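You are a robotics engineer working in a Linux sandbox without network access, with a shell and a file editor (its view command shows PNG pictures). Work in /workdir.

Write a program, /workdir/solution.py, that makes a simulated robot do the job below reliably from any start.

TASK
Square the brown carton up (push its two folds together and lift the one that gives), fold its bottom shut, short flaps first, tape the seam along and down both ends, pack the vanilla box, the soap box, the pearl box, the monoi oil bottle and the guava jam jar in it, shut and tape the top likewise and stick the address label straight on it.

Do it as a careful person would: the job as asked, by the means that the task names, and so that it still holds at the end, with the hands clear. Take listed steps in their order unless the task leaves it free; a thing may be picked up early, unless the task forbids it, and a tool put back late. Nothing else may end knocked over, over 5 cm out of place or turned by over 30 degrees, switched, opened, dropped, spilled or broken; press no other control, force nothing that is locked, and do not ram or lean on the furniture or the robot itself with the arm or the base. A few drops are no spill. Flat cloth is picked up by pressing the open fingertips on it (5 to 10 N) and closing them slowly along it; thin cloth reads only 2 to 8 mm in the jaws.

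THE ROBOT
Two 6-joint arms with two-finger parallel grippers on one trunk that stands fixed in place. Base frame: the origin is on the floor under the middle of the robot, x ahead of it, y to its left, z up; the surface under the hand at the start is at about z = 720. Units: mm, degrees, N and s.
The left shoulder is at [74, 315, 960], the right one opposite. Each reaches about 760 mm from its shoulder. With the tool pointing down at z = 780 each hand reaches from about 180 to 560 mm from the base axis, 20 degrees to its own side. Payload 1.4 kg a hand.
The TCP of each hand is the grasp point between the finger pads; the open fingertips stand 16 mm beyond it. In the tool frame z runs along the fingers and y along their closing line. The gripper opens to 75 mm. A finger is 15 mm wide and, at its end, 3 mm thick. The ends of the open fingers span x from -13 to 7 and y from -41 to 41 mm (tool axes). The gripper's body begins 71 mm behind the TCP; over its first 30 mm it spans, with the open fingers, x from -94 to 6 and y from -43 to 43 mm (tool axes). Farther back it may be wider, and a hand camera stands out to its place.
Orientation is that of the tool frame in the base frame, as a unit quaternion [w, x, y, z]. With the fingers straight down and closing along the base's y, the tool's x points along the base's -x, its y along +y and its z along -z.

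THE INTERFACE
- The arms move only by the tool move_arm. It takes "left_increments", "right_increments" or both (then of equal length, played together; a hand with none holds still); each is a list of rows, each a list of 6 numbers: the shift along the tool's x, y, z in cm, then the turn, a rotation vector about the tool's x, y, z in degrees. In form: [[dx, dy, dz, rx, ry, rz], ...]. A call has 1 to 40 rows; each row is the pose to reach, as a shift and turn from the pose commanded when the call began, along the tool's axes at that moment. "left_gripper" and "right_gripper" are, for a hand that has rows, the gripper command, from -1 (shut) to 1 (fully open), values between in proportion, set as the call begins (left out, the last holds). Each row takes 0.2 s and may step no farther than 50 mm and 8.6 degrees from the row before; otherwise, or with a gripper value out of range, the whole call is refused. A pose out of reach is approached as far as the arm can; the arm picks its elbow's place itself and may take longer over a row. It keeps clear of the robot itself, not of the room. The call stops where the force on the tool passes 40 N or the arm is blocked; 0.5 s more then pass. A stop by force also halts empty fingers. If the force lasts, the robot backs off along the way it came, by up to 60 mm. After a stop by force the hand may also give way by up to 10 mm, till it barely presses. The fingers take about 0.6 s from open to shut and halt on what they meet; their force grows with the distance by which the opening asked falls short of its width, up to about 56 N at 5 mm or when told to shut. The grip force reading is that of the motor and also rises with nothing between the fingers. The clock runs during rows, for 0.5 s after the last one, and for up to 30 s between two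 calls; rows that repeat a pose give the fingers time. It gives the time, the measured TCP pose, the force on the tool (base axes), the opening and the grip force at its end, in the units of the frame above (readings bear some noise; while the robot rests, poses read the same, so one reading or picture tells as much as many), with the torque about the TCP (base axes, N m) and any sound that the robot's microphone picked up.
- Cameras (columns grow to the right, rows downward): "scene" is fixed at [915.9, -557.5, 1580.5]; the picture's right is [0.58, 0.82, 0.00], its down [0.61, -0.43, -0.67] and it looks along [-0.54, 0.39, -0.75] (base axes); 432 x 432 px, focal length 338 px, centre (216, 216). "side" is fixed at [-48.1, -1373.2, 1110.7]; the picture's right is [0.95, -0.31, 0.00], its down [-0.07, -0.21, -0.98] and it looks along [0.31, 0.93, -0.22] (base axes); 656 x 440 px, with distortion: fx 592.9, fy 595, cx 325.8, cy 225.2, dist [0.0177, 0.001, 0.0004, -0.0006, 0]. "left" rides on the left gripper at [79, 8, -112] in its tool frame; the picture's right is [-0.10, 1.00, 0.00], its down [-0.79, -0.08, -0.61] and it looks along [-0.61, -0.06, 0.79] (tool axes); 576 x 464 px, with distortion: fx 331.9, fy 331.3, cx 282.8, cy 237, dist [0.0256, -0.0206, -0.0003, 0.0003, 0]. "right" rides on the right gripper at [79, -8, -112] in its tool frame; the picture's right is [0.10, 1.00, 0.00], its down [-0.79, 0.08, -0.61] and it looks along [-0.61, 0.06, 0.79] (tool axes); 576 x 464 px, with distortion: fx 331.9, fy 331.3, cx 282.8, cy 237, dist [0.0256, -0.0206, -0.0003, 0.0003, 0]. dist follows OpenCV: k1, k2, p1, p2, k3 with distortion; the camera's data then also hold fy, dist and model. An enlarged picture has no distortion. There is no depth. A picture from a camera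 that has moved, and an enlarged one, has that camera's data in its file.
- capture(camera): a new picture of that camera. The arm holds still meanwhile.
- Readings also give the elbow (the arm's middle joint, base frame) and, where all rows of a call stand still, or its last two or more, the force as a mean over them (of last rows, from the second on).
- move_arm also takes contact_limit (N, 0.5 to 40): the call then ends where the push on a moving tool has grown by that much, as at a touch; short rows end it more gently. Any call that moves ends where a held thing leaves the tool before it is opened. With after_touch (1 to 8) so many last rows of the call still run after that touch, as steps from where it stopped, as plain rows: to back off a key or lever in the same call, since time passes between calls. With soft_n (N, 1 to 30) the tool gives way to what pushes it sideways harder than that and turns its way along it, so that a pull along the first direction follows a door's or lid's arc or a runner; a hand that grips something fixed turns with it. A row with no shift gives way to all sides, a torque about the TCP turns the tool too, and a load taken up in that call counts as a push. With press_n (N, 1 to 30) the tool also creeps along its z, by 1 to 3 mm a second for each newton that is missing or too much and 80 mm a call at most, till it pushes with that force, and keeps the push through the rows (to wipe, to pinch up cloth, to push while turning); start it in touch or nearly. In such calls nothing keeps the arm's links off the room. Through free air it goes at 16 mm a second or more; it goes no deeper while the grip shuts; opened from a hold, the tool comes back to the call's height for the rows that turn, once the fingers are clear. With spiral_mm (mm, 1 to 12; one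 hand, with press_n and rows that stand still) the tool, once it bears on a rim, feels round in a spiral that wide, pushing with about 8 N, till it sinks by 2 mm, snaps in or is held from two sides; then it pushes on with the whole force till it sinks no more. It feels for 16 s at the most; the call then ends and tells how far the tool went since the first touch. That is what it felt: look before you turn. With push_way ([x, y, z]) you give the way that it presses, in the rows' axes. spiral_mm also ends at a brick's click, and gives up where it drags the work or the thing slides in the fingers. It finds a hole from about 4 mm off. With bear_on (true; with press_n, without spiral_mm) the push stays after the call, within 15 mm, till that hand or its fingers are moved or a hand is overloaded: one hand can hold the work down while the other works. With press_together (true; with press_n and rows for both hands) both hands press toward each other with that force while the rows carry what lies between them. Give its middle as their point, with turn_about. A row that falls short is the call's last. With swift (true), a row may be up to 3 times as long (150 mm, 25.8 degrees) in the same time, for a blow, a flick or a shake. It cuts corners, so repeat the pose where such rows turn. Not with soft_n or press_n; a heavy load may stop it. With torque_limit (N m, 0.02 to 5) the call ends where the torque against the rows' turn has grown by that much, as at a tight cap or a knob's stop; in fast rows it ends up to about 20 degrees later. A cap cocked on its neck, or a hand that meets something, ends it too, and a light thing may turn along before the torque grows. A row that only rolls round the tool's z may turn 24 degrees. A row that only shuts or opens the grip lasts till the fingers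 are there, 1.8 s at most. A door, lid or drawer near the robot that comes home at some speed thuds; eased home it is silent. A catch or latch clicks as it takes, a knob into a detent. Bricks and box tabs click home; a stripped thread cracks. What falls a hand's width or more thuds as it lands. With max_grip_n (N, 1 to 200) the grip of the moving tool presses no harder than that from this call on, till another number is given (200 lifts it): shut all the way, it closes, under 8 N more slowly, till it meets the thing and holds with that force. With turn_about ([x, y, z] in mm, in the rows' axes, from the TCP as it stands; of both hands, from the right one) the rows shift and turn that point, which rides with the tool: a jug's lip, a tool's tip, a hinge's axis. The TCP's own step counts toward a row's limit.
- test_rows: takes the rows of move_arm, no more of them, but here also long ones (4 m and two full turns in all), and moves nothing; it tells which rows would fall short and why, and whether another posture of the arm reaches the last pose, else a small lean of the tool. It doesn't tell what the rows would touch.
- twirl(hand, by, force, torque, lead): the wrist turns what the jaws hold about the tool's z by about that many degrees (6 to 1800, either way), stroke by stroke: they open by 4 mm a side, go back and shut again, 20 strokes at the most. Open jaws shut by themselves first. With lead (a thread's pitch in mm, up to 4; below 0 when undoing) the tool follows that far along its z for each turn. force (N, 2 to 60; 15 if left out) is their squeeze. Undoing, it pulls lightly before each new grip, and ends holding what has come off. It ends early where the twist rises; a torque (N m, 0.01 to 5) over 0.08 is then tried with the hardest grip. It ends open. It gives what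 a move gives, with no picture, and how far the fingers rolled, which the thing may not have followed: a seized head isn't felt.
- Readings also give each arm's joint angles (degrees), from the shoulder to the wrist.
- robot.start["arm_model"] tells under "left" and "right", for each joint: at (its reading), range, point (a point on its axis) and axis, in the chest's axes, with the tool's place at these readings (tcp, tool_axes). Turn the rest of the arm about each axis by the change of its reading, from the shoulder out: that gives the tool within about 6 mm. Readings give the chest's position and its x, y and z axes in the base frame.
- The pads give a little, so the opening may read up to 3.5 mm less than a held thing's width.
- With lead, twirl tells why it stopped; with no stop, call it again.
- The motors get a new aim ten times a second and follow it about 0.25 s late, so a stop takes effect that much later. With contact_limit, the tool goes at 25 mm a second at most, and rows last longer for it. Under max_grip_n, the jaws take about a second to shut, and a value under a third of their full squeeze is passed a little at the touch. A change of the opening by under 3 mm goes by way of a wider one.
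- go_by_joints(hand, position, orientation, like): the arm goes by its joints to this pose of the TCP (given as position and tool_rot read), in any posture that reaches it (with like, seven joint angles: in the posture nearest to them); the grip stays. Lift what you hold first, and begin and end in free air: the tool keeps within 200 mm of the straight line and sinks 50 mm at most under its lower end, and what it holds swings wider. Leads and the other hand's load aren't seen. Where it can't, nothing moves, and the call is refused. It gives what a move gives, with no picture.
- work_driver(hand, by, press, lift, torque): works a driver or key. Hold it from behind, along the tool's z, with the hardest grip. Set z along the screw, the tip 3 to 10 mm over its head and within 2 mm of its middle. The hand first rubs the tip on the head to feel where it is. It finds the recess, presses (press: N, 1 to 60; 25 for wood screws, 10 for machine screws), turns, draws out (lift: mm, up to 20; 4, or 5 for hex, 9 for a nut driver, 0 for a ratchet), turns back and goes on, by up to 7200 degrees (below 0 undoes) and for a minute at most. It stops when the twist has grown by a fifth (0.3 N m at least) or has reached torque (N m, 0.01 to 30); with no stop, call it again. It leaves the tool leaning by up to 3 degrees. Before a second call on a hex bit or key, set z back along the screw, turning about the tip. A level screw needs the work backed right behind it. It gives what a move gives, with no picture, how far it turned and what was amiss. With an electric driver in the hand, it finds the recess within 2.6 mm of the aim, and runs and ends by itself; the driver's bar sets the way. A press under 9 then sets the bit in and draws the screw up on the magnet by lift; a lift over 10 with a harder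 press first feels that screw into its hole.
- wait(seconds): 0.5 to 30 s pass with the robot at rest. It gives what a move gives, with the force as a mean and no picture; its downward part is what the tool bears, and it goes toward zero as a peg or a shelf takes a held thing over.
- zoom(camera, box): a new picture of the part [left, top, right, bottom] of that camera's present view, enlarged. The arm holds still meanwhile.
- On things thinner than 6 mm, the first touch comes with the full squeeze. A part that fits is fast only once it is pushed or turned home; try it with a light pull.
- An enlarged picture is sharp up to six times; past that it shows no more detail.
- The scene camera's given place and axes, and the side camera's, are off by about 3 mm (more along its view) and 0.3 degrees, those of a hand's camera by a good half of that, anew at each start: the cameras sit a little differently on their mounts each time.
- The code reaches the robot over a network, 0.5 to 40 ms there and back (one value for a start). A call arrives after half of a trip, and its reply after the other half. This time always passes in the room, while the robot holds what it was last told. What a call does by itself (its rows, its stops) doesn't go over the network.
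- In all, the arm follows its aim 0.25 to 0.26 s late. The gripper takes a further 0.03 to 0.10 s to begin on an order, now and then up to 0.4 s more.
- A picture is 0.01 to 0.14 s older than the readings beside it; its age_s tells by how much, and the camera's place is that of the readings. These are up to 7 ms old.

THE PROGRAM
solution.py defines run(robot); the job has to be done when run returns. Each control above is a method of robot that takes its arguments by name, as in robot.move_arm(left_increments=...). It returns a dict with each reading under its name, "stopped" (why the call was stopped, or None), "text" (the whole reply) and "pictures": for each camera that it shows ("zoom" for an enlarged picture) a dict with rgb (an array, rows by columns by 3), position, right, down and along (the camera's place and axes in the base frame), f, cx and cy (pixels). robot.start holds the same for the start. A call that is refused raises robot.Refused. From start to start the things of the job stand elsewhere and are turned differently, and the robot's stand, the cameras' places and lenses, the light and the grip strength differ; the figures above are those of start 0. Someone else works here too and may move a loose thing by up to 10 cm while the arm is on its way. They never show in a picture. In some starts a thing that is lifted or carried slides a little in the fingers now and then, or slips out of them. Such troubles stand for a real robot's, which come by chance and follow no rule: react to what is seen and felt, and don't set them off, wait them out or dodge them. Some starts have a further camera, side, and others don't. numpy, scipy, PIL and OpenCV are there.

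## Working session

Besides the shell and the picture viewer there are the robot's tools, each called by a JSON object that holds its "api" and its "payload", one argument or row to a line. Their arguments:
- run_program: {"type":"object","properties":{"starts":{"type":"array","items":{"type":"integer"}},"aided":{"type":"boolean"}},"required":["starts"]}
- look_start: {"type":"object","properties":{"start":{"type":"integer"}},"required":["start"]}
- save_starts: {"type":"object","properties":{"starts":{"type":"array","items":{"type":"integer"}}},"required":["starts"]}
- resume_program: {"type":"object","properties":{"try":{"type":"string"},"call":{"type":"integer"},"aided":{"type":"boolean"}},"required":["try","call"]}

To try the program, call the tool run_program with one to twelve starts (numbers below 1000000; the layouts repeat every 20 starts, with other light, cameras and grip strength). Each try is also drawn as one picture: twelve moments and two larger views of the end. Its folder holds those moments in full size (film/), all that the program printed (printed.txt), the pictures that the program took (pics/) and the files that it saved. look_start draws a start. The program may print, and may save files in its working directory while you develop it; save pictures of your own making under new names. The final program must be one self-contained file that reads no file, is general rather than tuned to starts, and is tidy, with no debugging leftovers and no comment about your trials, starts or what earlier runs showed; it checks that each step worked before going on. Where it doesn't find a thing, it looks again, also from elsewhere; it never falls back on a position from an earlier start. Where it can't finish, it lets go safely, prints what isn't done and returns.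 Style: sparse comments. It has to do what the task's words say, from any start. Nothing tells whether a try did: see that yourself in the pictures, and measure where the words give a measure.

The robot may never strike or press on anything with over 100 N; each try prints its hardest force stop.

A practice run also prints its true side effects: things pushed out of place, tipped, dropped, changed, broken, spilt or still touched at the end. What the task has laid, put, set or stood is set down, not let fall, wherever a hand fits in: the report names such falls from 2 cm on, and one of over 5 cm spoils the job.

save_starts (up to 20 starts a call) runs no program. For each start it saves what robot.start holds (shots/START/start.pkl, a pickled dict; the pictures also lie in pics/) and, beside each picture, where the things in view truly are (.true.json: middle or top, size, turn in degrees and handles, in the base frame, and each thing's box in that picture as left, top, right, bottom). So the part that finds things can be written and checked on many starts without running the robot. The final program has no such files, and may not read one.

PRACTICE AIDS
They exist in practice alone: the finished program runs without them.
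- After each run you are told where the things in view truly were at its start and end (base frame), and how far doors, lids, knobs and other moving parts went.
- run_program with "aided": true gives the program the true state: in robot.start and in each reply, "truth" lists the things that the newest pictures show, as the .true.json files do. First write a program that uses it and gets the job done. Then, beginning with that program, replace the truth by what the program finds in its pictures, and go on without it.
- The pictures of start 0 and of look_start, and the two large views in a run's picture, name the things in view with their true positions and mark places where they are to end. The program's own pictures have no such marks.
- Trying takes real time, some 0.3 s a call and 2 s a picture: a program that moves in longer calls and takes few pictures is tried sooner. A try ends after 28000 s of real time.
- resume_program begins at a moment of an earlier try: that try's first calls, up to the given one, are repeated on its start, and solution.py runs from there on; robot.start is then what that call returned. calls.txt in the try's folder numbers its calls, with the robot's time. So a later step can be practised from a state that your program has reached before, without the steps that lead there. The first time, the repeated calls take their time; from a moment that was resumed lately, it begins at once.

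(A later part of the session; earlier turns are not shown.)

```bash
cd /workdir; cat src/see.py src/carton.py src/eyes.py
```

```text
# Seeing

def band(x, low, high, soft):
    return np.clip(np.minimum(x - low, high - x) / soft + 0.5, 0, 1)


COLOURS = {  # hue, saturation, value
    "table": ((95, 195), (0.11, 0.7), (0.1, 0.85)),
    "card": ((19, 49), (0.25, 0.8), (0.1, 0.93)),
    "tape": ((12, 36), (0.58, 2), (0.15, 2)),
    "blue": ((203, 238), (0.42, 2), (0.16, 2)),
    "pink": ((290, 372), (0.1, 0.65), (0.3, 2)),
    "yellow": ((38, 68), (0.35, 2), (0.3, 2)),
    "gold": ((26, 66), (0.3, 2), (0.15, 2)),
    "warm": ((340, 430), (0.4, 2), (0.08, 2)),
    "red": ((345, 378), (0.55, 2), (0.14, 2)),
    "white": ((-99, 999), (-1, 0.24), (0.6, 2)),
    "dark": ((-99, 999), (-1, 2), (-1, 0.2)),
}


class View:
    """A picture without distortion, with its camera's place and a mask of what the robot hides."""

    def __init__(self, picture, name):
        self.name = name
        self.rgb = np.ascontiguousarray(picture["rgb"][..., :3])
        self.f = vec(picture["f"], picture.get("fy", picture["f"]))
        self.c = vec(picture["cx"], picture["cy"]) - 0.5
        if picture.get("dist") is not None:
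            K = np.array([[self.f[0], 0, self.c[0]], [0, self.f[1], self.c[1]], [0, 0, 1]])
            self.rgb = cv2.undistort(self.rgb, K, np.array(picture["dist"], float))
        self.p = np.array(picture["position"], float)
        self.R = Rotation.from_matrix(np.column_stack([picture[k] for k in ("right", "down", "along")])).as_matrix()
        self.size = vec(*self.rgb.shape[1::-1])
        self.clear = np.zeros(self.rgb.shape[:2], np.uint8)
        self.clear[4:-4, 4:-4] = 1
        self.maps = {}

    def project(self, points, pose=None):
        p, R = pose or (self.p, self.R)
        d = (points - p) @ R
        return d[..., :2] / np.maximum(d[..., 2:], 1) * self.f + self.c

    def ray(self, uv):
        return unit(np.concatenate([(uv - self.c) / self.f, np.ones_like(uv[..., :1])], -1) @ self.R.T)

    def on_level(self, uv, z):
        ray = self.ray(np.asarray(uv, float))
        return self.p + ray * (z - self.p[2]) / np.minimum(ray[..., 2:], -0.02)

    def scale(self, point):
        """Pixels to the millimetre."""
        return self.f[0] / max((point - self.p) @ self.R[:, 2], 1)

    def outline(self, points):
        return cv2.convexHull(np.int32(np.clip(self.project(points), -3000, 3000)))

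    def hide(self, points, rim=0):
        if ((points - self.p) @ self.R[:, 2]).max() > 5:
            cv2.fillConvexPoly(self.clear, self.outline(points), 0)
            if rim:
                cv2.polylines(self.clear, [self.outline(points)], True, 0, 2 * rim)

    def hide_balls(self, balls):
        depth = (balls[:, :3] - self.p) @ self.R[:, 2]
        for uv, r, d in zip(self.project(balls[:, :3]), balls[:, 3] + 9, depth):
            if d > r and abs(uv).max() < 3000:
                cv2.circle(self.clear, (int(uv[0]), int(uv[1])), int(1.1 * self.f[0] * r / d), 0, -1)

    def colour(self, name):
        return colour(cv2.GaussianBlur(self.rgb, (0, 0), 0.8), name)

    def soft(self, name, blur):
        """A blurred map of a colour, and beside it the mask."""
        if (name, blur) not in self.maps:
            self.maps[name, blur] = np.dstack([cv2.GaussianBlur(self.colour(name), (0, 0), blur), np.float32(self.clear)])
        return self.maps[name, blur]

    def at(self, image, points):
        uv = np.rint(self.project(points)).astype(int)
        return image[np.clip(uv[..., 1], 0, len(image) - 1), np.clip(uv[..., 0], 0, image.shape[1] - 1)]


def colour(rgb, name):
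    if name == "other":
        return 1 - colour(rgb, "table")
    h, s, v = np.moveaxis(cv2.cvtColor(np.float32(rgb) / 255, cv2.COLOR_RGB2HSV), -1, 0)
    hue, saturation, value = COLOURS[name]
    h = np.where(h + 360 < hue[1] + 10, h + 360, h) if 360 < hue[1] < 500 else h
    return band(h, *hue, 8) * band(s, *saturation, 0.08) * band(v, *value, 0.06)


def climb(score, centre, span, step, rounds=4):
    """The best place on a grid, then on finer grids about it. score takes rows of parameters."""
    centre, step = np.array(centre, float), np.array(step, float)
    counts = np.ceil(np.divide(span, step))
    for _ in range(rounds):
        grid = centre + np.array(list(itertools.product(*(np.arange(-n, n + 1) for n in counts)))) * step
        values = np.concatenate([score(grid[k:k + 2000]) for k in range(0, len(grid), 2000)])
        centre = grid[values > values.max() - 0.002].mean(0) if counts.max() <= 2 else grid[values.argmax()]
        counts, step = np.minimum(counts, 2), step / 2
    return centre, values.max()


def stood(points, places):
    """Points of a thing, for rows of x, y and turn."""
    return np.einsum("nij,mj->nmi", rz(places[:, 2]), points) + (places * [1, 1, 0])[:, None]


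def cast(blocks, origin, rays):
    """Distance along each ray to the first block, and the normal there."""
    centre, R, half = (np.array(part) for part in zip(*blocks))
    o = np.einsum("bi,bij->bj", origin - centre, R)
    d = np.einsum("ni,bij->nbj", rays, R) + 1e-9
    near, far = (-np.sign(d) * half - o) / d, (np.sign(d) * half - o) / d
    t = np.where((near.max(-1) < far.min(-1)) & (near.max(-1) > 0), near.max(-1), 1e5)
    rows, first = np.arange(len(rays)), t.argmin(1)
    face = near[rows, first].argmax(-1)
    return t[rows, first], R[first, :, face] * -np.sign(d[rows, first, face])[:, None]


class Edges:
    """Points on the edges of some blocks that a view shows, and where the picture has them."""

    def __init__(self, view, blocks, only=None, spacing=11):
        self.view = view
        index, local, along, outward = [], [], [], []
        for n, (centre, R, half) in enumerate(blocks):
            eye = (view.p - centre) @ R
            for k, si, sj in itertools.product(range(3), (-1, 1), (-1, 1)) if only is None or n in only else ():
                i, j = (k + 1) % 3, (k + 2) % 3
                if half[k] > 10 and (si * eye[i] > half[i]) != (sj * eye[j] > half[j]):
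                    points = np.zeros((int(2 * half[k] / spacing), 3))
                    points[:, i], points[:, j], points[:, k] = si * half[i], sj * half[j], np.linspace(6 - half[k], half[k] - 6, len(points))
                    local.append(points)
                    index += [n] * len(points)
                    along += [R[:, k]] * len(points)
                    outward += [si * R[:, i] + sj * R[:, j]] * len(points)
        self.index, self.local, along = np.array(index), np.vstack(local), np.array(along)
        points = self.points(blocks)
        distance = np.linalg.norm(points - view.p, axis=1)
        out = unit(np.cross(along, points - view.p))
        out *= np.sign((out * outward).sum(1))[:, None]
        rays = [unit(points + k * out - view.p) for k in (-5, 0.4, 5)]
        (t0, n0), (t1, _), (t2, n2) = (cast(blocks, view.p, r) for r in rays)
        outer = (t2 > 1e4) & (t1 > 1e4)
        crease = (t0 < 1e4) & (t2 < 1e4) & (((n0 * n2).sum(1) < 0.8) | (abs(((rays[2] * t2[:, None] - rays[0] * t0[:, None]) * n0).sum(1)) > 7))
        uv = view.project(points)
        tangent = view.project(points + along) - uv
        normal = unit(np.column_stack([-tangent[:, 1], tangent[:, 0]]))
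        normal *= np.sign(((view.project(points + out) - uv) * normal).sum(1))[:, None]
        keep = (t1 > distance - 4) & (outer | crease) & (view.at(view.clear, points) > 0) & ((points - view.p) @ view.R[:, 2] > 40)
        self.index, self.local, self.uv, self.normal, self.outer = (a[keep] for a in (self.index, self.local, uv, normal, outer))
        self.step = np.linalg.norm(tangent[keep], axis=1)

    def points(self, blocks):
        centre, R = stack([block[:2] for block in blocks])
        return centre[self.index] + np.einsum("nij,nj->ni", R[self.index], self.local)

    def match(self, reach):
        """Looks along each normal for the step from cardboard to something else, or between two faces."""
        self.weight = self.found = self.offset = np.zeros(len(self.uv))
        if not len(self.uv):
            return self
        s = np.arange(-int(reach) - 5, int(reach) + 6, dtype=float)
        line = self.uv[:, None] + s[:, None] * self.normal[:, None]
        beside = (self.normal[:, ::-1] * [1, -1] * self.step[:, None])[:, None]
        rgb = np.mean([cv2.remap(self.view.rgb, np.float32(line + k * beside), None, cv2.INTER_LINEAR) for k in (-4, -2, 0, 2, 4)], 0)
        clear = cv2.remap(self.view.clear, np.float32(line), None, cv2.INTER_NEAREST)
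        slope = np.linalg.norm(gaussian_filter1d(rgb, 0.9, axis=1, order=1), axis=2)[:, 4:-4]
        contrast = slope / (gaussian_filter1d(rgb.max(2), 2, axis=1)[:, 4:-4] + 25)
        card = colour(rgb, "card")
        inside, outside = (card[:, :-8] + card[:, 2:-6]) / 2, (card[:, 8:] + card[:, 6:-2]) / 2
        kind = np.where(self.outer[:, None], inside * (1 - 0.85 * outside), 0.5 * np.maximum(inside, outside) * (reach < 8))
        peak = (slope >= np.roll(slope, 1, 1)) & (slope > np.roll(slope, -1, 1))
        strength = (contrast ** 2 / (contrast ** 2 + 0.04 ** 2) * kind * peak * clear[:, :-8] * clear[:, 8:])[:, 1:-1]
        rows, k = np.arange(len(strength)), (strength * np.exp(-(s[5:-5] / reach) ** 2)).argmax(1)
        a, b, c = (slope[rows, k + i] for i in range(3))
        self.offset = s[k + 5] + np.clip(0.5 * (a - c) / (a - 2 * b + c - 1e-9), -0.5, 0.5)
        self.weight = strength[rows, k]
        self.found = (self.uv * self.normal).sum(1) + self.offset
        return self

    def miss(self, blocks, pose=None):
        return (self.view.project(self.points(blocks), pose) * self.normal).sum(1) - self.found

    def hits(self, within):
        return (self.weight > 0.15) & (abs(self.offset) < within)


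def solve(miss, weight, x, origin, spread, soft, rounds=3):
    """Robust least squares with a prior; gives the parameters and their information matrix."""
    x = np.array(x, float)
    for _ in range(rounds):
        r = miss(x)
        J = np.column_stack([(miss(x + 0.02 * e) - r) / 0.02 for e in np.eye(len(x))])
        w = weight / (soft ** 2 + r ** 2)
        H = J.T @ (w[:, None] * J)
        x -= np.linalg.solve(H + np.diag(spread ** -2.0), J.T @ (w * r) + (x - origin) / spread ** 2)
    return x, H


def nudged(pose, by):
    return pose[0] + by[:3], from_rotvec(by[3:]) @ pose[1]


def difference(a, b):
    return np.r_[a[0] - b[0], rotvec(a[1] @ b[1].T)]


# The carton

LENGTH, WIDTH, HEIGHT, FLAP, CARD = 240.0, 170.0, 111.0, 85.5, 3.5
HALF_A, HALF_B, LID = 121.7, 87.0, 57.5
LYING = np.array([[0, 0, 1], [1, 0, 0], [0, 1, 0]], float)


class Carton:
    """Its place (x, y, turn), the way it stands, the angle of its walls and those of its flaps.

    Lying, the place is that of the wall on the table. Standing, the turn is that of the seam. The walls are
    numbered right, far, left, near; flaps[0] are at the upper (or far) end, flaps[1] at the other.
    """

    def __init__(self, place, stance="lying", walls=2.0):
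        self.place, self.stance, self.walls = np.array(place, float), stance, walls
        self.flaps = np.zeros((2, 4))

    @property
    def yaw(self):
        return self.place[2]

    @property
    def centre(self):
        return vec(*self.place[:2], TABLE + {"lying": WIDTH / 2 + CARD, "legs": HEIGHT / 2 + FLAP, "upright": LID}[self.stance])

    def at(self, a=0.0, b=0.0, c=0.0):
        return self.centre + rz(self.yaw) @ vec(a, b, c)

    def floor(self, a, b, height):
        return self.at(a, b, TABLE + height - self.centre[2])

    def top(self, a, b, height):
        return self.at(a, b, LID + height)

    def outward(self, k):
        return rz(self.yaw + 90 * (k - 1)) @ X

    def on_flap(self, k, angle, reach, along=0.0):
        """A point in an upper flap folded by this angle, so far from its crease, and its outer normal."""
        out, t = self.outward(k), np.radians(angle)
        half, high = (HALF_A, HEIGHT / 2 - CARD) if k % 2 else (HALF_B, HEIGHT / 2)
        point = self.centre + half * out + high * Z + reach * (np.cos(t) * Z - np.sin(t) * out) + along * np.cross(Z, out)
        return point, np.cos(t) * out + np.sin(t) * Z

    def facing(self, yaw):
        """The same standing carton, with its seam reckoned the way nearer to yaw."""
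        half_turns = round((yaw - self.yaw) / 180)
        return self.moved(self.place + 180 * half_turns * Z, flaps=np.roll(self.flaps, 2 * half_turns, 1))

    def moved(self, place=None, **changes):
        twin = Carton(self.place if place is None else place, self.stance, self.walls)
        twin.flaps = self.flaps.copy()
        twin.__dict__.update(changes)
        return twin

    def blocks(self):
        """The four walls, then the flaps of each end."""
        slant = rz(180 - self.walls) @ X * WIDTH
        ring = vec(-LENGTH / 2, -WIDTH / 2, 0) + np.array([0 * X, LENGTH * X, LENGTH * X + slant, slant])
        walls, flaps = [], ([], [])
        for k in range(4):
            edge = ring[(k + 1) % 4] - ring[k]
            R = rz(heading(edge))
            middle, half, high = ring[k] + edge / 2 - R[:, 1] * CARD / 2, np.linalg.norm(edge) / 2, HEIGHT / 2 - CARD * (k % 2)
            walls.append((middle, R, vec(half, CARD / 2, high)))
            for end, up in enumerate((1, -1)):
                Rf = R @ rx(-up * self.flaps[end, k])
                flaps[end].append((middle + up * (high * Z + Rf[:, 2] * FLAP / 2), Rf, vec(half - CARD, CARD / 2, FLAP / 2)))
        R = rz(self.yaw) @ (LYING if self.stance == "lying" else np.eye(3))
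        return [(self.centre + R @ c, R @ Rb, half) for c, Rb, half in walls + flaps[0] + flaps[1]]

    def bulk(self, body=False):
        """One block round all of it, or round all but its upper flaps."""
        blocks = self.blocks()
        points = np.vstack([corners(block) for block in (blocks[:4] + blocks[8:] if body else blocks)]) @ rz(self.yaw)
        return rz(self.yaw) @ (points.min(0) + points.max(0)) / 2, rz(self.yaw), np.ptp(points, axis=0) / 2


def rough_carton(views, carton, span):
    """The place at which the carton's panels best cover what has its colour, and its outline lies on the rim of that."""
    home = carton.moved((0, 0, 0))
    grid = np.array(list(itertools.product((-1, -0.35, 0.35, 1), (0,), (-1, 1))))
    points = np.vstack([c + (grid * (half - 5)) @ R.T for c, R, half in home.blocks()])
    hull = corners(home.bulk(carton.stance != "lying"))
    maps = [cv2.GaussianBlur((1.4 * v.colour("card") - 0.4 - 0.6 * v.colour("table")) * v.clear, (0, 0), 1.5) for v in views]
    reach = max(2, round(9 * views[0].scale(carton.centre)))

    def score(places):
        moved = stood(points, places)
        away = ((places - carton.place) / np.multiply(span, 2)) ** 2
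        rim = contrast(views[0], "card", stood(hull, places), reach)[0]
        return np.mean([v.at(m, moved).mean(1) for v, m in zip(views, maps)], 0) + 1.5 * rim - 0.1 * away.sum(1)

    return carton.moved(climb(score, carton.place, span, (12, 12, 6), 3)[0])


def support(views, carton, only=None, within=3.0):
    """How many edge points of these panels the pictures bear out, less those that they don't."""
    blocks, total = carton.blocks(), 0
    for view in views:
        pixels = np.clip(within * view.scale(carton.centre), 1.5, 7)
        edges = Edges(view, blocks, only, 16).match(pixels + 0.9)
        total += ((edges.weight * np.exp(-(edges.offset / pixels) ** 2) - np.where(edges.outer, 0.4, 0.15)) * np.where(edges.outer, 1, 1.6)).sum()
    return total


def scan_angles(views, carton):
    """Tries all angles of the walls of a lying carton, or of each upper flap of a standing one."""
    if carton.stance == "lying":
        return max((carton.moved(walls=angle) for angle in np.arange(2.0, 120, 4)), key=lambda c: support(views, c, within=6))
    for k in (0, 2, 1, 3):
        tries = [carton.moved() for _ in range(22 + 5 * (k % 2))]
        for n, twin in enumerate(tries):
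            twin.flaps[0, k] = 5 * n - 15
        carton = max([carton] + tries, key=lambda c: support(views, c, range(4, 8), 5) + (c is carton))
    return carton


def fit_carton(views, carton, loose, reaches=(16, 9, 5, 3)):
    """Fits its place and its angles to the edges; loose is how far the walls, the upper and the lower flaps may be off.

    Also gives the share of its outline that was found, and how uncertain its place is.
    """
    x = origin = np.r_[carton.place, carton.walls, carton.flaps.ravel()]
    spread = np.r_[20, 20, 8, loose[0], np.repeat(loose[1:], 4)]
    only = range(8) if carton.stance == "upright" else None

    def shape(x):
        return carton.moved(x[:3], walls=x[3], flaps=x[4:].reshape(2, 4))

    for reach in reaches:
        blocks = shape(x).blocks()
        edges = [Edges(v, blocks, only).match(max(2.5, reach * v.scale(carton.centre))) for v in views]
        unit_mm = [1 / max(v.scale(carton.centre), 0.6) for v in views]

        def miss(x):
            blocks = shape(x).blocks()
            return np.concatenate([e.miss(blocks) * mm for e, mm in zip(edges, unit_mm)])

        x, H = solve(miss, np.concatenate([e.weight for e in edges]), x, origin, spread, max(reach / 3, 1.2), 2)
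    blocks = shape(x).blocks()
    edges = [Edges(v, blocks, only).match(5) for v in views]
    hits = np.concatenate([e.hits(max(2, 3.5 * e.view.scale(carton.centre)))[e.outer] for e in edges])
    doubt = np.sqrt(np.diag(np.linalg.inv(H + np.diag(spread ** -2.0)))[:3]) * [1, 1, 2]
    return shape(x), hits.sum() / max(len(hits), 1), doubt.max()


# Cameras and calibration

HAND_SHAPES = (np.array([(7, 0, 16), (-13, 0, 16), (7, 3, 16), (-13, 3, 16), (7, 10, -20), (7, 0, -62), (7, 28, -62), (-60, 0, -35),
                         (-60, 14, -35), (-100, 0, -55), (-100, 28, -62)], float), corners((vec(-44, 0, -80), np.eye(3), vec(54, 46, 20))))
CAL_SPREAD = vec(0.5, 0.5, 0.5, 2.2, 0.9, 1.4, 12, 12, 12, 0.5, 0.7, 1.7, 1.7, 1.7, 0.2, 0.2, 0.2)


def camera_pose(side, q, lag, mount, cal):
    p, R = true_pose(side, q, lag, cal)
    return p + R @ (mount[0] + cal[11:14]), R @ from_rotvec(cal[14:]) @ mount[1]


class Looker(Mover):
    def __init__(self, robot):
        super().__init__(robot)
        self.scene = View(robot.start["pictures"]["scene"], "scene")
        self.scene_error = np.zeros(6)
        self.mount = {}
        for side in SIGN:
            view, (p, R) = View(robot.start["pictures"][side], side), pose_of(robot.start, side)
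            self.mount[side] = R.T @ (view.p - p), R.T @ view.R

    def masked(self, view):
        for side, arm in self.arm.items():
            if side == view.name:
                p, R = arm.pose
                for shape in (HAND_SHAPES[0] + arm.width / 2 * Y, (HAND_SHAPES[0] + arm.width / 2 * Y) * [1, -1, 1], HAND_SHAPES[1]):
                    view.hide(p + shape @ R.T, 9)
                view.hide_balls(placed(arm.held, p, R))
            else:
                view.hide_balls(arm.balls())
        return view

    def zoom(self, point, radius):
        """An enlarged picture of the scene camera, about that point."""
        whole = self.scene
        half = np.clip(radius * whole.scale(point), whole.size[1] / 12, whole.size[1] / 2) * whole.size / whole.size[1]
        middle = np.clip(whole.project(point), half, whole.size - half)
        box = [int(round(v)) for v in (*(middle - half), *(middle + half))]
        view = View(self.robot.zoom(camera="scene", box=box)["pictures"]["zoom"], "scene")
        view.p, view.R = nudged((view.p, view.R), self.scene_error)
        return self.masked(view)

    def shoot(self, side):
        arm = self.arm[side]
        view = View(self.robot.capture(camera=side)["pictures"][side], side)
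        view.state = arm.q, arm.lag, self.mount[side]
        view.p, view.R = camera_pose(side, *view.state, arm.cal)
        return self.masked(view)

    def facing(self, side, point, R, distance):
        """The pose with these axes from which the hand's camera has the point just above the fingers."""
        offset, axes = self.mount[side]
        return point - R @ (offset + distance * unit(axes @ vec(0, -0.3, 1))), R

    def lookout(self, side, point, distance, turn=0, pitch=5):
        way = heading(point - base(side)) + turn

        def pose(extra, lean, far):
            return self.facing(side, point, down(way + extra, pitch + lean), distance + far)

        def score(*option):
            return self.room({side: [pose(*option)]}, 75, (), True)

        return pose(*self.choose(score, (0, -20, 20, -40, 40, -65, 65), (0, -12, 12, 25, -25), (0, -40, 50, 100, 160), enough=45,
                                 cost=lambda extra, lean, far: 0.1 * abs(extra) + 0.2 * abs(lean) + 0.05 * abs(far))[0])

    def look(self, side, point, distance=300, turn=0, pitch=5):
        self.arrive({side: self.lookout(side, point, distance, turn, pitch)}, 75)
        return self.shoot(side)


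def locate_camera(view, carton):
    """Puts the camera where the carton's edges say; gives the information on its pose, or None."""
    blocks, pose, x = carton.blocks(), (view.p, view.R), np.zeros(6)
    hand = view.name in SIGN
    for reach in (60, 40, 24, 14, 8, 4, 3, 3) if hand else (12, 6, 4, 3, 3):
        edges = Edges(view, blocks, spacing=8).match(reach)
        if len(edges.uv) < 40:
            return None
        x, H = solve(lambda x: edges.miss(blocks, nudged(pose, x)), edges.weight, x, np.zeros(6),
                     vec(9, 9, 9, 3, 3, 3) / (1 if hand else 3), max(reach / 3, 1.0))
        view.p, view.R = nudged(pose, x)
    return H if edges.hits(1.5)[edges.outer].mean() > 0.5 else None


def calibrate(sightings, carton):
    """Fits both arms, the scene camera and the carton's place to where each picture of it was truly taken from."""
    noise = np.diag(vec(0.9, 0.9, 0.9, 0.17, 0.17, 0.17) ** 2)
    whiten = [np.linalg.cholesky(np.linalg.inv(np.linalg.inv(H + 1e-6 * np.eye(6)) + noise * (view.name in SIGN))).T
              for view, _, H in sightings]
    spread = np.r_[CAL_SPREAD, CAL_SPREAD, 3.5, 3.5, 3.5, 0.3, 0.3, 0.3, 30, 30, 5]
    rest = {side: joints(side, vec(350, 270 * s, 800), down())[0] for side, s in SIGN.items()}

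    def miss(x):
        cal, turn, out = {"left": x[:17], "right": x[17:34]}, rz(x[42]), []
        for (view, given, _), W in zip(sightings, whiten):
            model = camera_pose(view.name, *view.state, cal[view.name]) if view.name in SIGN else nudged(given, x[34:40])
            seen = carton.centre + vec(*x[40:42], 0) + turn @ (view.p - carton.centre), turn @ view.R
            out.append(W @ difference(model, seen))
        return np.concatenate(out + [(true_pose(side, q, 0, cal[side])[0] - forward(side, q)[0]) / 2 for side, q in rest.items()])

    x = np.zeros(43)
    for soft in (30, 8, 3):
        x, _ = solve(miss, np.full(len(miss(x)), soft ** 2), x, np.zeros(43), spread, soft, 2)
    return {"left": x[:17], "right": x[17:34]}, x[34:40], carton.moved(carton.place + x[40:])
```

```bash
cd /workdir; cat src/things.py src/work.py
```

```text
# The loose things

def slab(size, centre):
    return corners((vec(*centre), np.eye(3), vec(*size) / 2))


def drum(radius, low, high, x=0.0, y=0.0):
    ring = rz(np.arange(0, 360, 22.5)) @ X * radius * 1.012 + vec(x, y, 0)
    return np.vstack([ring + z * Z for z in {low, high}])


class Kind:
    """What a thing looks like, as convex parts of one colour each, and the blocks that it fills; z = 0 is its foot."""

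    def __init__(self, parts, solids, period, weight=0.8, middle=(0, 0, 20)):
        self.parts, self.solids, self.period, self.weight, self.middle = parts, solids, period, weight, vec(*middle)
        self.size = vec(*solids[0][0])
        self.filling = np.vstack([block_balls(block, 24) for block in self.blocks(0 * X, 0)])

    def blocks(self, place, level=TABLE):
        return [(vec(*place[:2], level) + rz(place[2]) @ centre, rz(place[2]), vec(*size) / 2) for size, centre in self.solids]

    def balls(self, hold):
        return placed(self.filling, *hold)


def standing(place, level=TABLE):
    return vec(*place[:2], level), rz(place[2])


def packet(shade, size):
    solid = size, (0, 0, size[2] / 2)
    return Kind([(shade, slab((*size[:2], 0), (0, 0, size[2]))), ("other", slab(*solid))], [solid], 90 if size[0] == size[1] else 180)


HANDLE = (133, 22, 32), (-86.5, -17, 29)
KINDS = {
    "vanilla box": packet("white", (130, 36, 26)),
    "soap box": packet("pink", (72, 46, 28)),
    "pearl box": packet("dark", (52, 52, 35)),
    "monoi oil bottle": Kind([("yellow", drum(13.5, 61, 78)), ("yellow", drum(13.5, 78, 78)), ("other", np.vstack([drum(18, 3, 48), drum(13.5, 78, 78)]))],
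                             [((36, 36, 78), (0, 0, 39))], 0),
    "guava jam jar": Kind([("gold", drum(19, 48, 66)), ("warm", np.vstack([drum(23, 4, 38), drum(19, 66, 66)])), ("red", drum(23, 4, 40))],
                          [((46, 46, 66), (0, 0, 33))], 0),
    "label": Kind([("white", slab((98, 76, 0), (-8, 0, 75))), ("blue", slab((16, 76, 0), (49, 0, 75)))],
                  [((140, 116, 74), (26, 0, 37)), ((114, 76, 2), (0, 0, 75))], 360),
    "tape gun": Kind([("blue", drum(37, 53, 53, 37.5, 8.5)), ("blue", slab(*HANDLE)), ("tape", drum(54, 5, 53, 37.5, 8.5))],
                     [HANDLE, ((86, 86, 58), (37.5, 8.5, 29)), ((70, 60, 54), (120, -33, 27))], 360, 4.2, (20, 0, 29)),
}
GOODS = list(KINDS)[:5]
COMPASS = (rz(np.arange(7, 360, 15)) @ X)[:, :2]


def contrast(view, shade, points, reach):
    """How well the outline of a convex part has its colour within and not without: the sum and what of it is seen."""
    uv = view.project(points)
    ring = np.take_along_axis(uv, (uv @ COMPASS.T).argmax(1)[..., None], 1)
    edge = np.roll(ring, -1, 1) - ring
    length = np.linalg.norm(edge, axis=2)
    out = unit(edge[..., ::-1] * [1, -1])[:, :, None] * reach
    line = ring[:, :, None] + edge[:, :, None] * np.linspace(0.1, 0.9, 5)[:, None]
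    image = view.soft(shade, 0.5 * reach)
    inner, outer = (cv2.remap(image, np.float32(line + k * out).reshape(len(uv), -1, 2), None, cv2.INTER_LINEAR) for k in (-1, 1))
    seen = inner[..., 1] * outer[..., 1] * np.repeat(length / (5 * length.sum(1, keepdims=True) + 1e-9), 5, 1)
    return ((inner[..., 0] - outer[..., 0]) * seen).sum(1), seen.sum(1)


def likeness(views, parts, stand, reach):
    """For each trial pose, how well all parts show in all views; stand puts a part's points there."""
    total, seen = 0, 0.5
    for shade, points in parts:
        points = stand(points)
        for view in views:
            scale = view.scale(points.reshape(-1, 3).mean(0))
            value, share = contrast(view, shade, points, np.clip(round(2 * reach * scale) / 2, 1.5, 14))
            total, seen = total + value, seen + share
    return total / np.maximum(seen, 0.8 * len(parts))


def find(views, name, around, span, level=TABLE):
    """The best place (x, y, turn) for a thing within span of around, and how well it fits there."""
    kind = KINDS[name]
    around, span = vec(*around), np.minimum(span, (1e3, 1e3, kind.period / 2))
    shade, points = kind.parts[0]
    middle = points[points[:, 2] > points[:, 2].max() - 1].mean(0) + level * Z
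    probes = middle + 0.6 * (points[points[:, 2] > points[:, 2].max() - 1] + level * Z - middle)
    steps = [np.arange(-np.floor(s / d), np.floor(s / d) + 1) * d for s, d in zip(span, (7, 7, 8 if kind.size[0] > 60 else 15))]
    grid = around + np.stack(np.meshgrid(*steps), -1).reshape(-1, 3)
    spots = stood(probes[::max(len(probes) // 4, 1)], grid)
    filled = np.max([v.at(v.soft(shade, 2).prod(-1), spots).mean(1) for v in views], 0)
    grid = grid[np.argsort(-filled)[:min((filled > 0.3).sum(), 4000)]]
    views = [v for v in views if len(grid) and v.at(v.clear, stood(middle[None], grid)).any()]
    if not views:
        return around, 0.0

    def score(reach):
        return lambda places: likeness(views, kind.parts, lambda points: stood(points + level * Z, places), reach)

    place = grid[score(5)(grid).argmax()]
    turn = 3 * (kind.period > 0)
    place = climb(score(3), place, (4, 4, 2 * turn), (2, 2, 3), 1)[0]
    place = climb(score(1.5), place, (2, 2, turn), (1, 1, 1.5), 3)[0]
    return place, score(2.5)(place[None])[0]


def find_held(views, kind, pose, hold):
    """How a thing lies between the fingers, in which it may have slid and swung, and how well that fits."""
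    def holds(rows):
        return ry(rows[:, 2]) @ hold[0] + rows[:, :1] * X + rows[:, 1:2] * Z, ry(rows[:, 2]) @ hold[1]

    def score(reach):
        def value(rows):
            p, R = holds(rows)
            p, R = pose[0] + p @ pose[1].T, pose[1] @ R
            return likeness(views, kind.parts, lambda points: np.einsum("nij,mj->nmi", R, points) + p[:, None], reach) - ((rows / (90, 90, 70)) ** 2).sum(1)
        return value

    row = climb(score(4), (0, 0, 0), (16, 16, 12), (4, 4, 2), 1)[0]
    row, quality = climb(score(2), row, (4, 4, 2), (2, 2, 1), 3)
    return tuple(part[0] for part in holds(row[None])), quality


def table_edge(view):
    """The x of the table's near edge."""
    line = np.arange(-450, 450, 12.0)[:, None] * Y + TABLE * Z
    table = view.colour("table")

    def score(places):
        within, without = (stood(line + k * X, places) for k in (6, -6))
        return ((view.at(table, within) - view.at(table, without)) * view.at(view.clear, without)).mean(1)

    return climb(score, (290, 0, 0), (190, 0, 0), (4, 1, 1), 2)[0][0]


def poster_foot(views, guess):
    """The place of the line on which the poster stands."""
    line = np.arange(-150, 151, 10.0)[:, None] * Y + TABLE * Z
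    whites = [v.colour("white") * v.clear for v in views]
    greens = [v.colour("table") * v.clear for v in views]

    def score(places):
        sheet, before = stood(line + vec(3, 0, 6), places), stood(line - 7 * X, places)
        return sum((v.at(white, sheet) * v.at(green, before)).mean(1) for v, white, green in zip(views, whites, greens))

    place, value = climb(score, guess, (70, 0, 14), (5, 1, 2), 2)
    return place if value > 0.4 else guess - 25 * X


def poster_blocks(foot):
    """The leaning poster, and the shelf and what else stands behind it."""
    R, p = rz(foot[2]) @ ry(24), vec(*foot[:2], TABLE)
    return [(p + R @ vec(40, 0, 170), R, vec(40, 255, 170)), (p + vec(330, 0, 300), np.eye(3), vec(180, 900, 300))]


# Keeping track of the carton and the things

FOUND = 0.33
STATIONS = ((340, 0, 0), (330, -55, 28), (330, 45, 20), (430, -25, -10), (300, 40, -10), (380, -30, 38), (260, -80, 10))
SKIN = np.array(list(itertools.product(np.linspace(-1, 1, 9), (0,), np.linspace(-1, 1, 4))))


def offset(a, b, period=360):
    """How far two places are apart, a degree counting as 2 mm."""
    return max(np.linalg.norm((a - b)[:2]), 2 * abs(wrap(a[2] - b[2], period)) if period else 0)


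def hover(pose):
    """A pose above a grasp from which the hand's camera sees the thing."""
    return shifted(backed(pose, 55), 50 * Z)


class Bench(Looker):
    def __init__(self, robot):
        super().__init__(robot)
        self.carton = self.edge = self.gun_rest = None
        self.places, self.gun_fell = {}, False

    def note_carton(self, carton):
        self.carton = carton
        self.blocks["carton"] = [carton.bulk()]

    def note(self, name, place):
        self.places[name] = place
        self.blocks[name] = KINDS[name].blocks(place)

    def free(self, carton):
        """How far the carton is from the other things and, with a little overhang, from the table's edge."""
        points = np.vstack([centre + (SKIN * half) @ R.T for centre, R, half in carton.blocks()])
        foot = points[points[:, 2] < TABLE + 12, 0].min() - self.edge
        return min(self.distance(np.column_stack([points, np.full(len(points), 3)]), ("carton",)), foot + 40)

    def match_carton(self, views, guesses, loose):
        """The carton in these views, or None; the first guess is the likeliest."""
        def fit(start, *reaches):
            return fit_carton(views, start, (0.2, 0.2, 0.2) if start.walls < 5 else loose, reaches)

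        def best():
            return max(fits, key=lambda found: support(views, found[0]))

        fits = [fit(guesses[0], 16, 9, 5, 3)]
        if fits[0][1] < 0.75:
            fits += [fit(rough_carton(views, guess, (130, 130, 36)), 12, 7, 5, 3) for guess in guesses]
        if best()[0].walls > 5 and (max(loose) > 10 or (best()[1] < 0.75 and max(loose) > 1)):
            fits.append(fit(scan_angles(views, best()[0]), 7, 5, 3))
        carton, share, doubt = best()
        return carton if share > (0.6 if offset(carton.place, guesses[0].place) < 12 else 0.72) and doubt < 1.5 else None

    def see_carton(self, *hands, loose=(1.5, 6, 4), stay=False, others=()):
        """Finds the carton anew, if need be from elsewhere; tells how far it was from where it was thought to be."""
        guess = self.carton
        middle = guess.bulk()[0]
        views = [self.zoom(middle, 290)] + [self.shoot(side) for side in hands]
        carton, went = self.match_carton(views, [guess, *others], loose), 0
        for turn in () if stay else (0, 35, -35):
            if carton is None:
                views = [self.look(side, middle, 430, turn, 10) for side in SIGN]
                self.home()
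                carton, went = self.match_carton([self.zoom(middle, 350)] + views, [guess, *others], loose), 100
        if carton is None:
            if stay:
                return np.inf
            raise Trouble("the carton is not to be found")
        self.note_carton(carton)
        return max(offset(carton.place, guess.place), went)

    def approach(self, plan, width=0, **options):
        """Takes the hands to the poses that the plan gives first, till the carton is still where the plan had it."""
        for _ in range(4):
            goals, choice = plan()
            self.arrive(goals, width)
            if self.see_carton(*goals, **options) < 18:
                return choice
        raise Trouble("the carton does not stay in its place")

    def search(self, side, names, around, span, views):
        """Notes where these things are, and looks from elsewhere for those that the views don't show."""
        stations = [(dx, turn) for turn in (0, 40, -40) for dx in (-0.45, 0.45)]
        names = list(names)
        while True:
            for name in list(names):
                place, quality = find(views, name, around, (*span, 180))
                twins = [n for n in self.places if n != name and n in self.blocks and offset(self.places[n], place, 0) < 28]
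                if quality > FOUND and not twins:
                    self.note(name, place)
                    names.remove(name)
            if not names:
                return
            if not stations:
                raise Trouble("not to be found: " + ", ".join(names))
            dx, turn = stations.pop(0)
            views = views[-1:] + [self.look(side, vec(around[0] + dx * span[0], around[1], TABLE + 30), 380, turn, 0)]

    def see_thing(self, side, name):
        """Looks for a thing from where the hand is, then from elsewhere; True if it was about where it was thought to be."""
        guess, period, aim, view = self.places[name], KINDS[name].period, self.arm[side].aim, self.shoot(side)
        place, quality = find([view], name, guess, (21, 21, 16))
        if quality < FOUND + 0.1:
            self.search(side, [name], guess, (150, 150), [view, self.zoom(vec(*guess[:2], TABLE + 30), 220)])
            place = self.places[name]
        self.note(name, vec(*place[:2], guess[2] + (period and wrap(place[2] - guess[2], period))))
        return offset(place, guess, period) < 30 and apart(aim, self.arm[side].aim)[0] < 1

    def pick(self, side, name, grasp, opening, width, force):
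        """Tries to take hold of a thing, by the grasp for its place, and to lift it a little."""
        arm, kind = self.arm[side], KINDS[name]
        self.arrive({side: hover(grasp(self.places[name]))}, opening)
        if not self.see_thing(side, name):
            return False
        place = self.places[name]
        pose = grasp(place)
        self.go(side, [shifted(backed(pose, 15), 35 * Z), shifted(pose, 25 * Z)], speed=100)
        self.settle(side)
        self.go(side, pose, speed=50)
        self.settle(side)
        arm.hold = relative(arm.pose, standing(place + wrap(heading(arm.pose[1][:, 1]) - place[2], 90) * Z))
        if abs(self.grip(side, 0, force) - width + 1.5) > 5:
            self.grip(side, opening)
            self.go(side, [shifted(pose, 45 * Z), hover(pose)])
            return False
        arm.load, arm.held = (kind.weight * Z, arm.hold[0] + arm.hold[1] @ kind.middle), kind.balls(arm.hold)
        del self.blocks[name]
        self.go(side, shifted(pose, 40 * Z), speed=60)
        self.go(side, shifted(pose, 100 * Z), speed=100)
        return True

    def find_dropped(self, side, name):
        arm = self.arm[side]
        p, R = arm.pose
        under = (p + R @ arm.hold[0]) * [1, 1, 0]
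        self.relax(side)
        self.let_go(side, 60)
        self.go(side, shifted(arm.aim, 50 * Z))
        self.blocks[name] = [(under + TABLE * Z, np.eye(3), vec(1, 1, 0) * KINDS[name].size[0] / 2 + 70 * Z)]
        views = [self.look(side, under + (TABLE + 30) * Z, 380), self.zoom(under + (TABLE + 30) * Z, 260)]
        self.search(side, [name], under, (170, 170), views)

    def let_go(self, side, opening):
        self.grip(side, opening)
        self.arm[side].load, self.arm[side].held = None, NOTHING

    def lower(self, side, pose, opening):
        """Sets down what the hand holds, from just above this pose, and lets go."""
        self.settle(side)
        self.arm[side].load = None
        self.go(side, shifted(pose, -1.5 * Z), speed=35, hold=1)
        self.let_go(side, opening)

    def put(self, side, name, place, opening):
        pose = carrying(self.arm[side].hold, *standing(place))
        self.arrive({side: shifted(pose, 100 * Z)})
        self.go(side, shifted(pose, 20 * Z), speed=100)
        self.lower(side, pose, opening)
        self.note(name, place)
        self.go(side, [shifted(pose, 45 * Z), hover(pose)], speed=100)

    def calibrate_arms(self):
        """Looks at the flat carton from several sides with each hand, which shows how far the readings are off."""
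        for _ in range(3):
            middle = self.carton.floor(0, -85, 10)
            self.scene_error = np.zeros(6)
            views = [self.zoom(middle, 290)]
            for side, s in SIGN.items():
                views += [self.look(side, middle + 70 * s * Y * (turn < 0), far, s * turn, pitch) for far, turn, pitch in STATIONS]
                self.home(side)
            moved = self.see_carton()
            sightings = [(view, (view.p, view.R), locate_camera(view, self.carton)) for view in views]
            sightings = [sighting for sighting in sightings if sighting[2] is not None]
            if moved < 18 and all(sum(view.name == side for view, _, _ in sightings) >= 4 for side in SIGN):
                cal, self.scene_error, carton = calibrate(sightings, self.carton)
                self.note_carton(carton)
                for side, arm in self.arm.items():
                    q = arm.motor(*arm.aim)
                    arm.cal = cal[side]
                    arm.aim = true_pose(side, q, 0, arm.cal)
                return [view for view, _, _ in sightings]
        raise Trouble("the hands' cameras do not show the carton clearly")

    def survey(self):
        self.blocks["unknown"] = [(vec(500, 0, TABLE + 40), np.eye(3), vec(400, 700, 42))]
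        self.home()
        whole = self.zoom(vec(450, 0, TABLE), 3000)
        self.edge = table_edge(whole)
        self.note_carton(rough_carton([whole], Carton((self.edge + 170, 70, 0)), (110, 220, 36)))
        foot = vec(self.edge + 390, self.carton.floor(0, -60, 0)[1], 0)
        self.blocks["poster"] = poster_blocks(foot - 25 * X)
        self.see_carton()
        self.blocks["poster"] = poster_blocks(poster_foot(self.calibrate_arms(), foot))
        for side, names, across in (("left", ["label", "guava jam jar", "monoi oil bottle", "soap box", "pearl box"], 370),
                                    ("right", ["tape gun", "vanilla box"], -400)):
            around = vec(self.edge + 210, foot[1] + across, 0)
            views = [self.look(side, around + vec(dx, 0, TABLE + 30), 400, 0, -5) for dx in (-100, 70)]
            self.home(side)
            self.search(side, names, around, (220, 260), [self.zoom(around + (TABLE + 30) * Z, 300)] + views)
        del self.blocks["unknown"]
        self.gun_rest = self.places["tape gun"]
```

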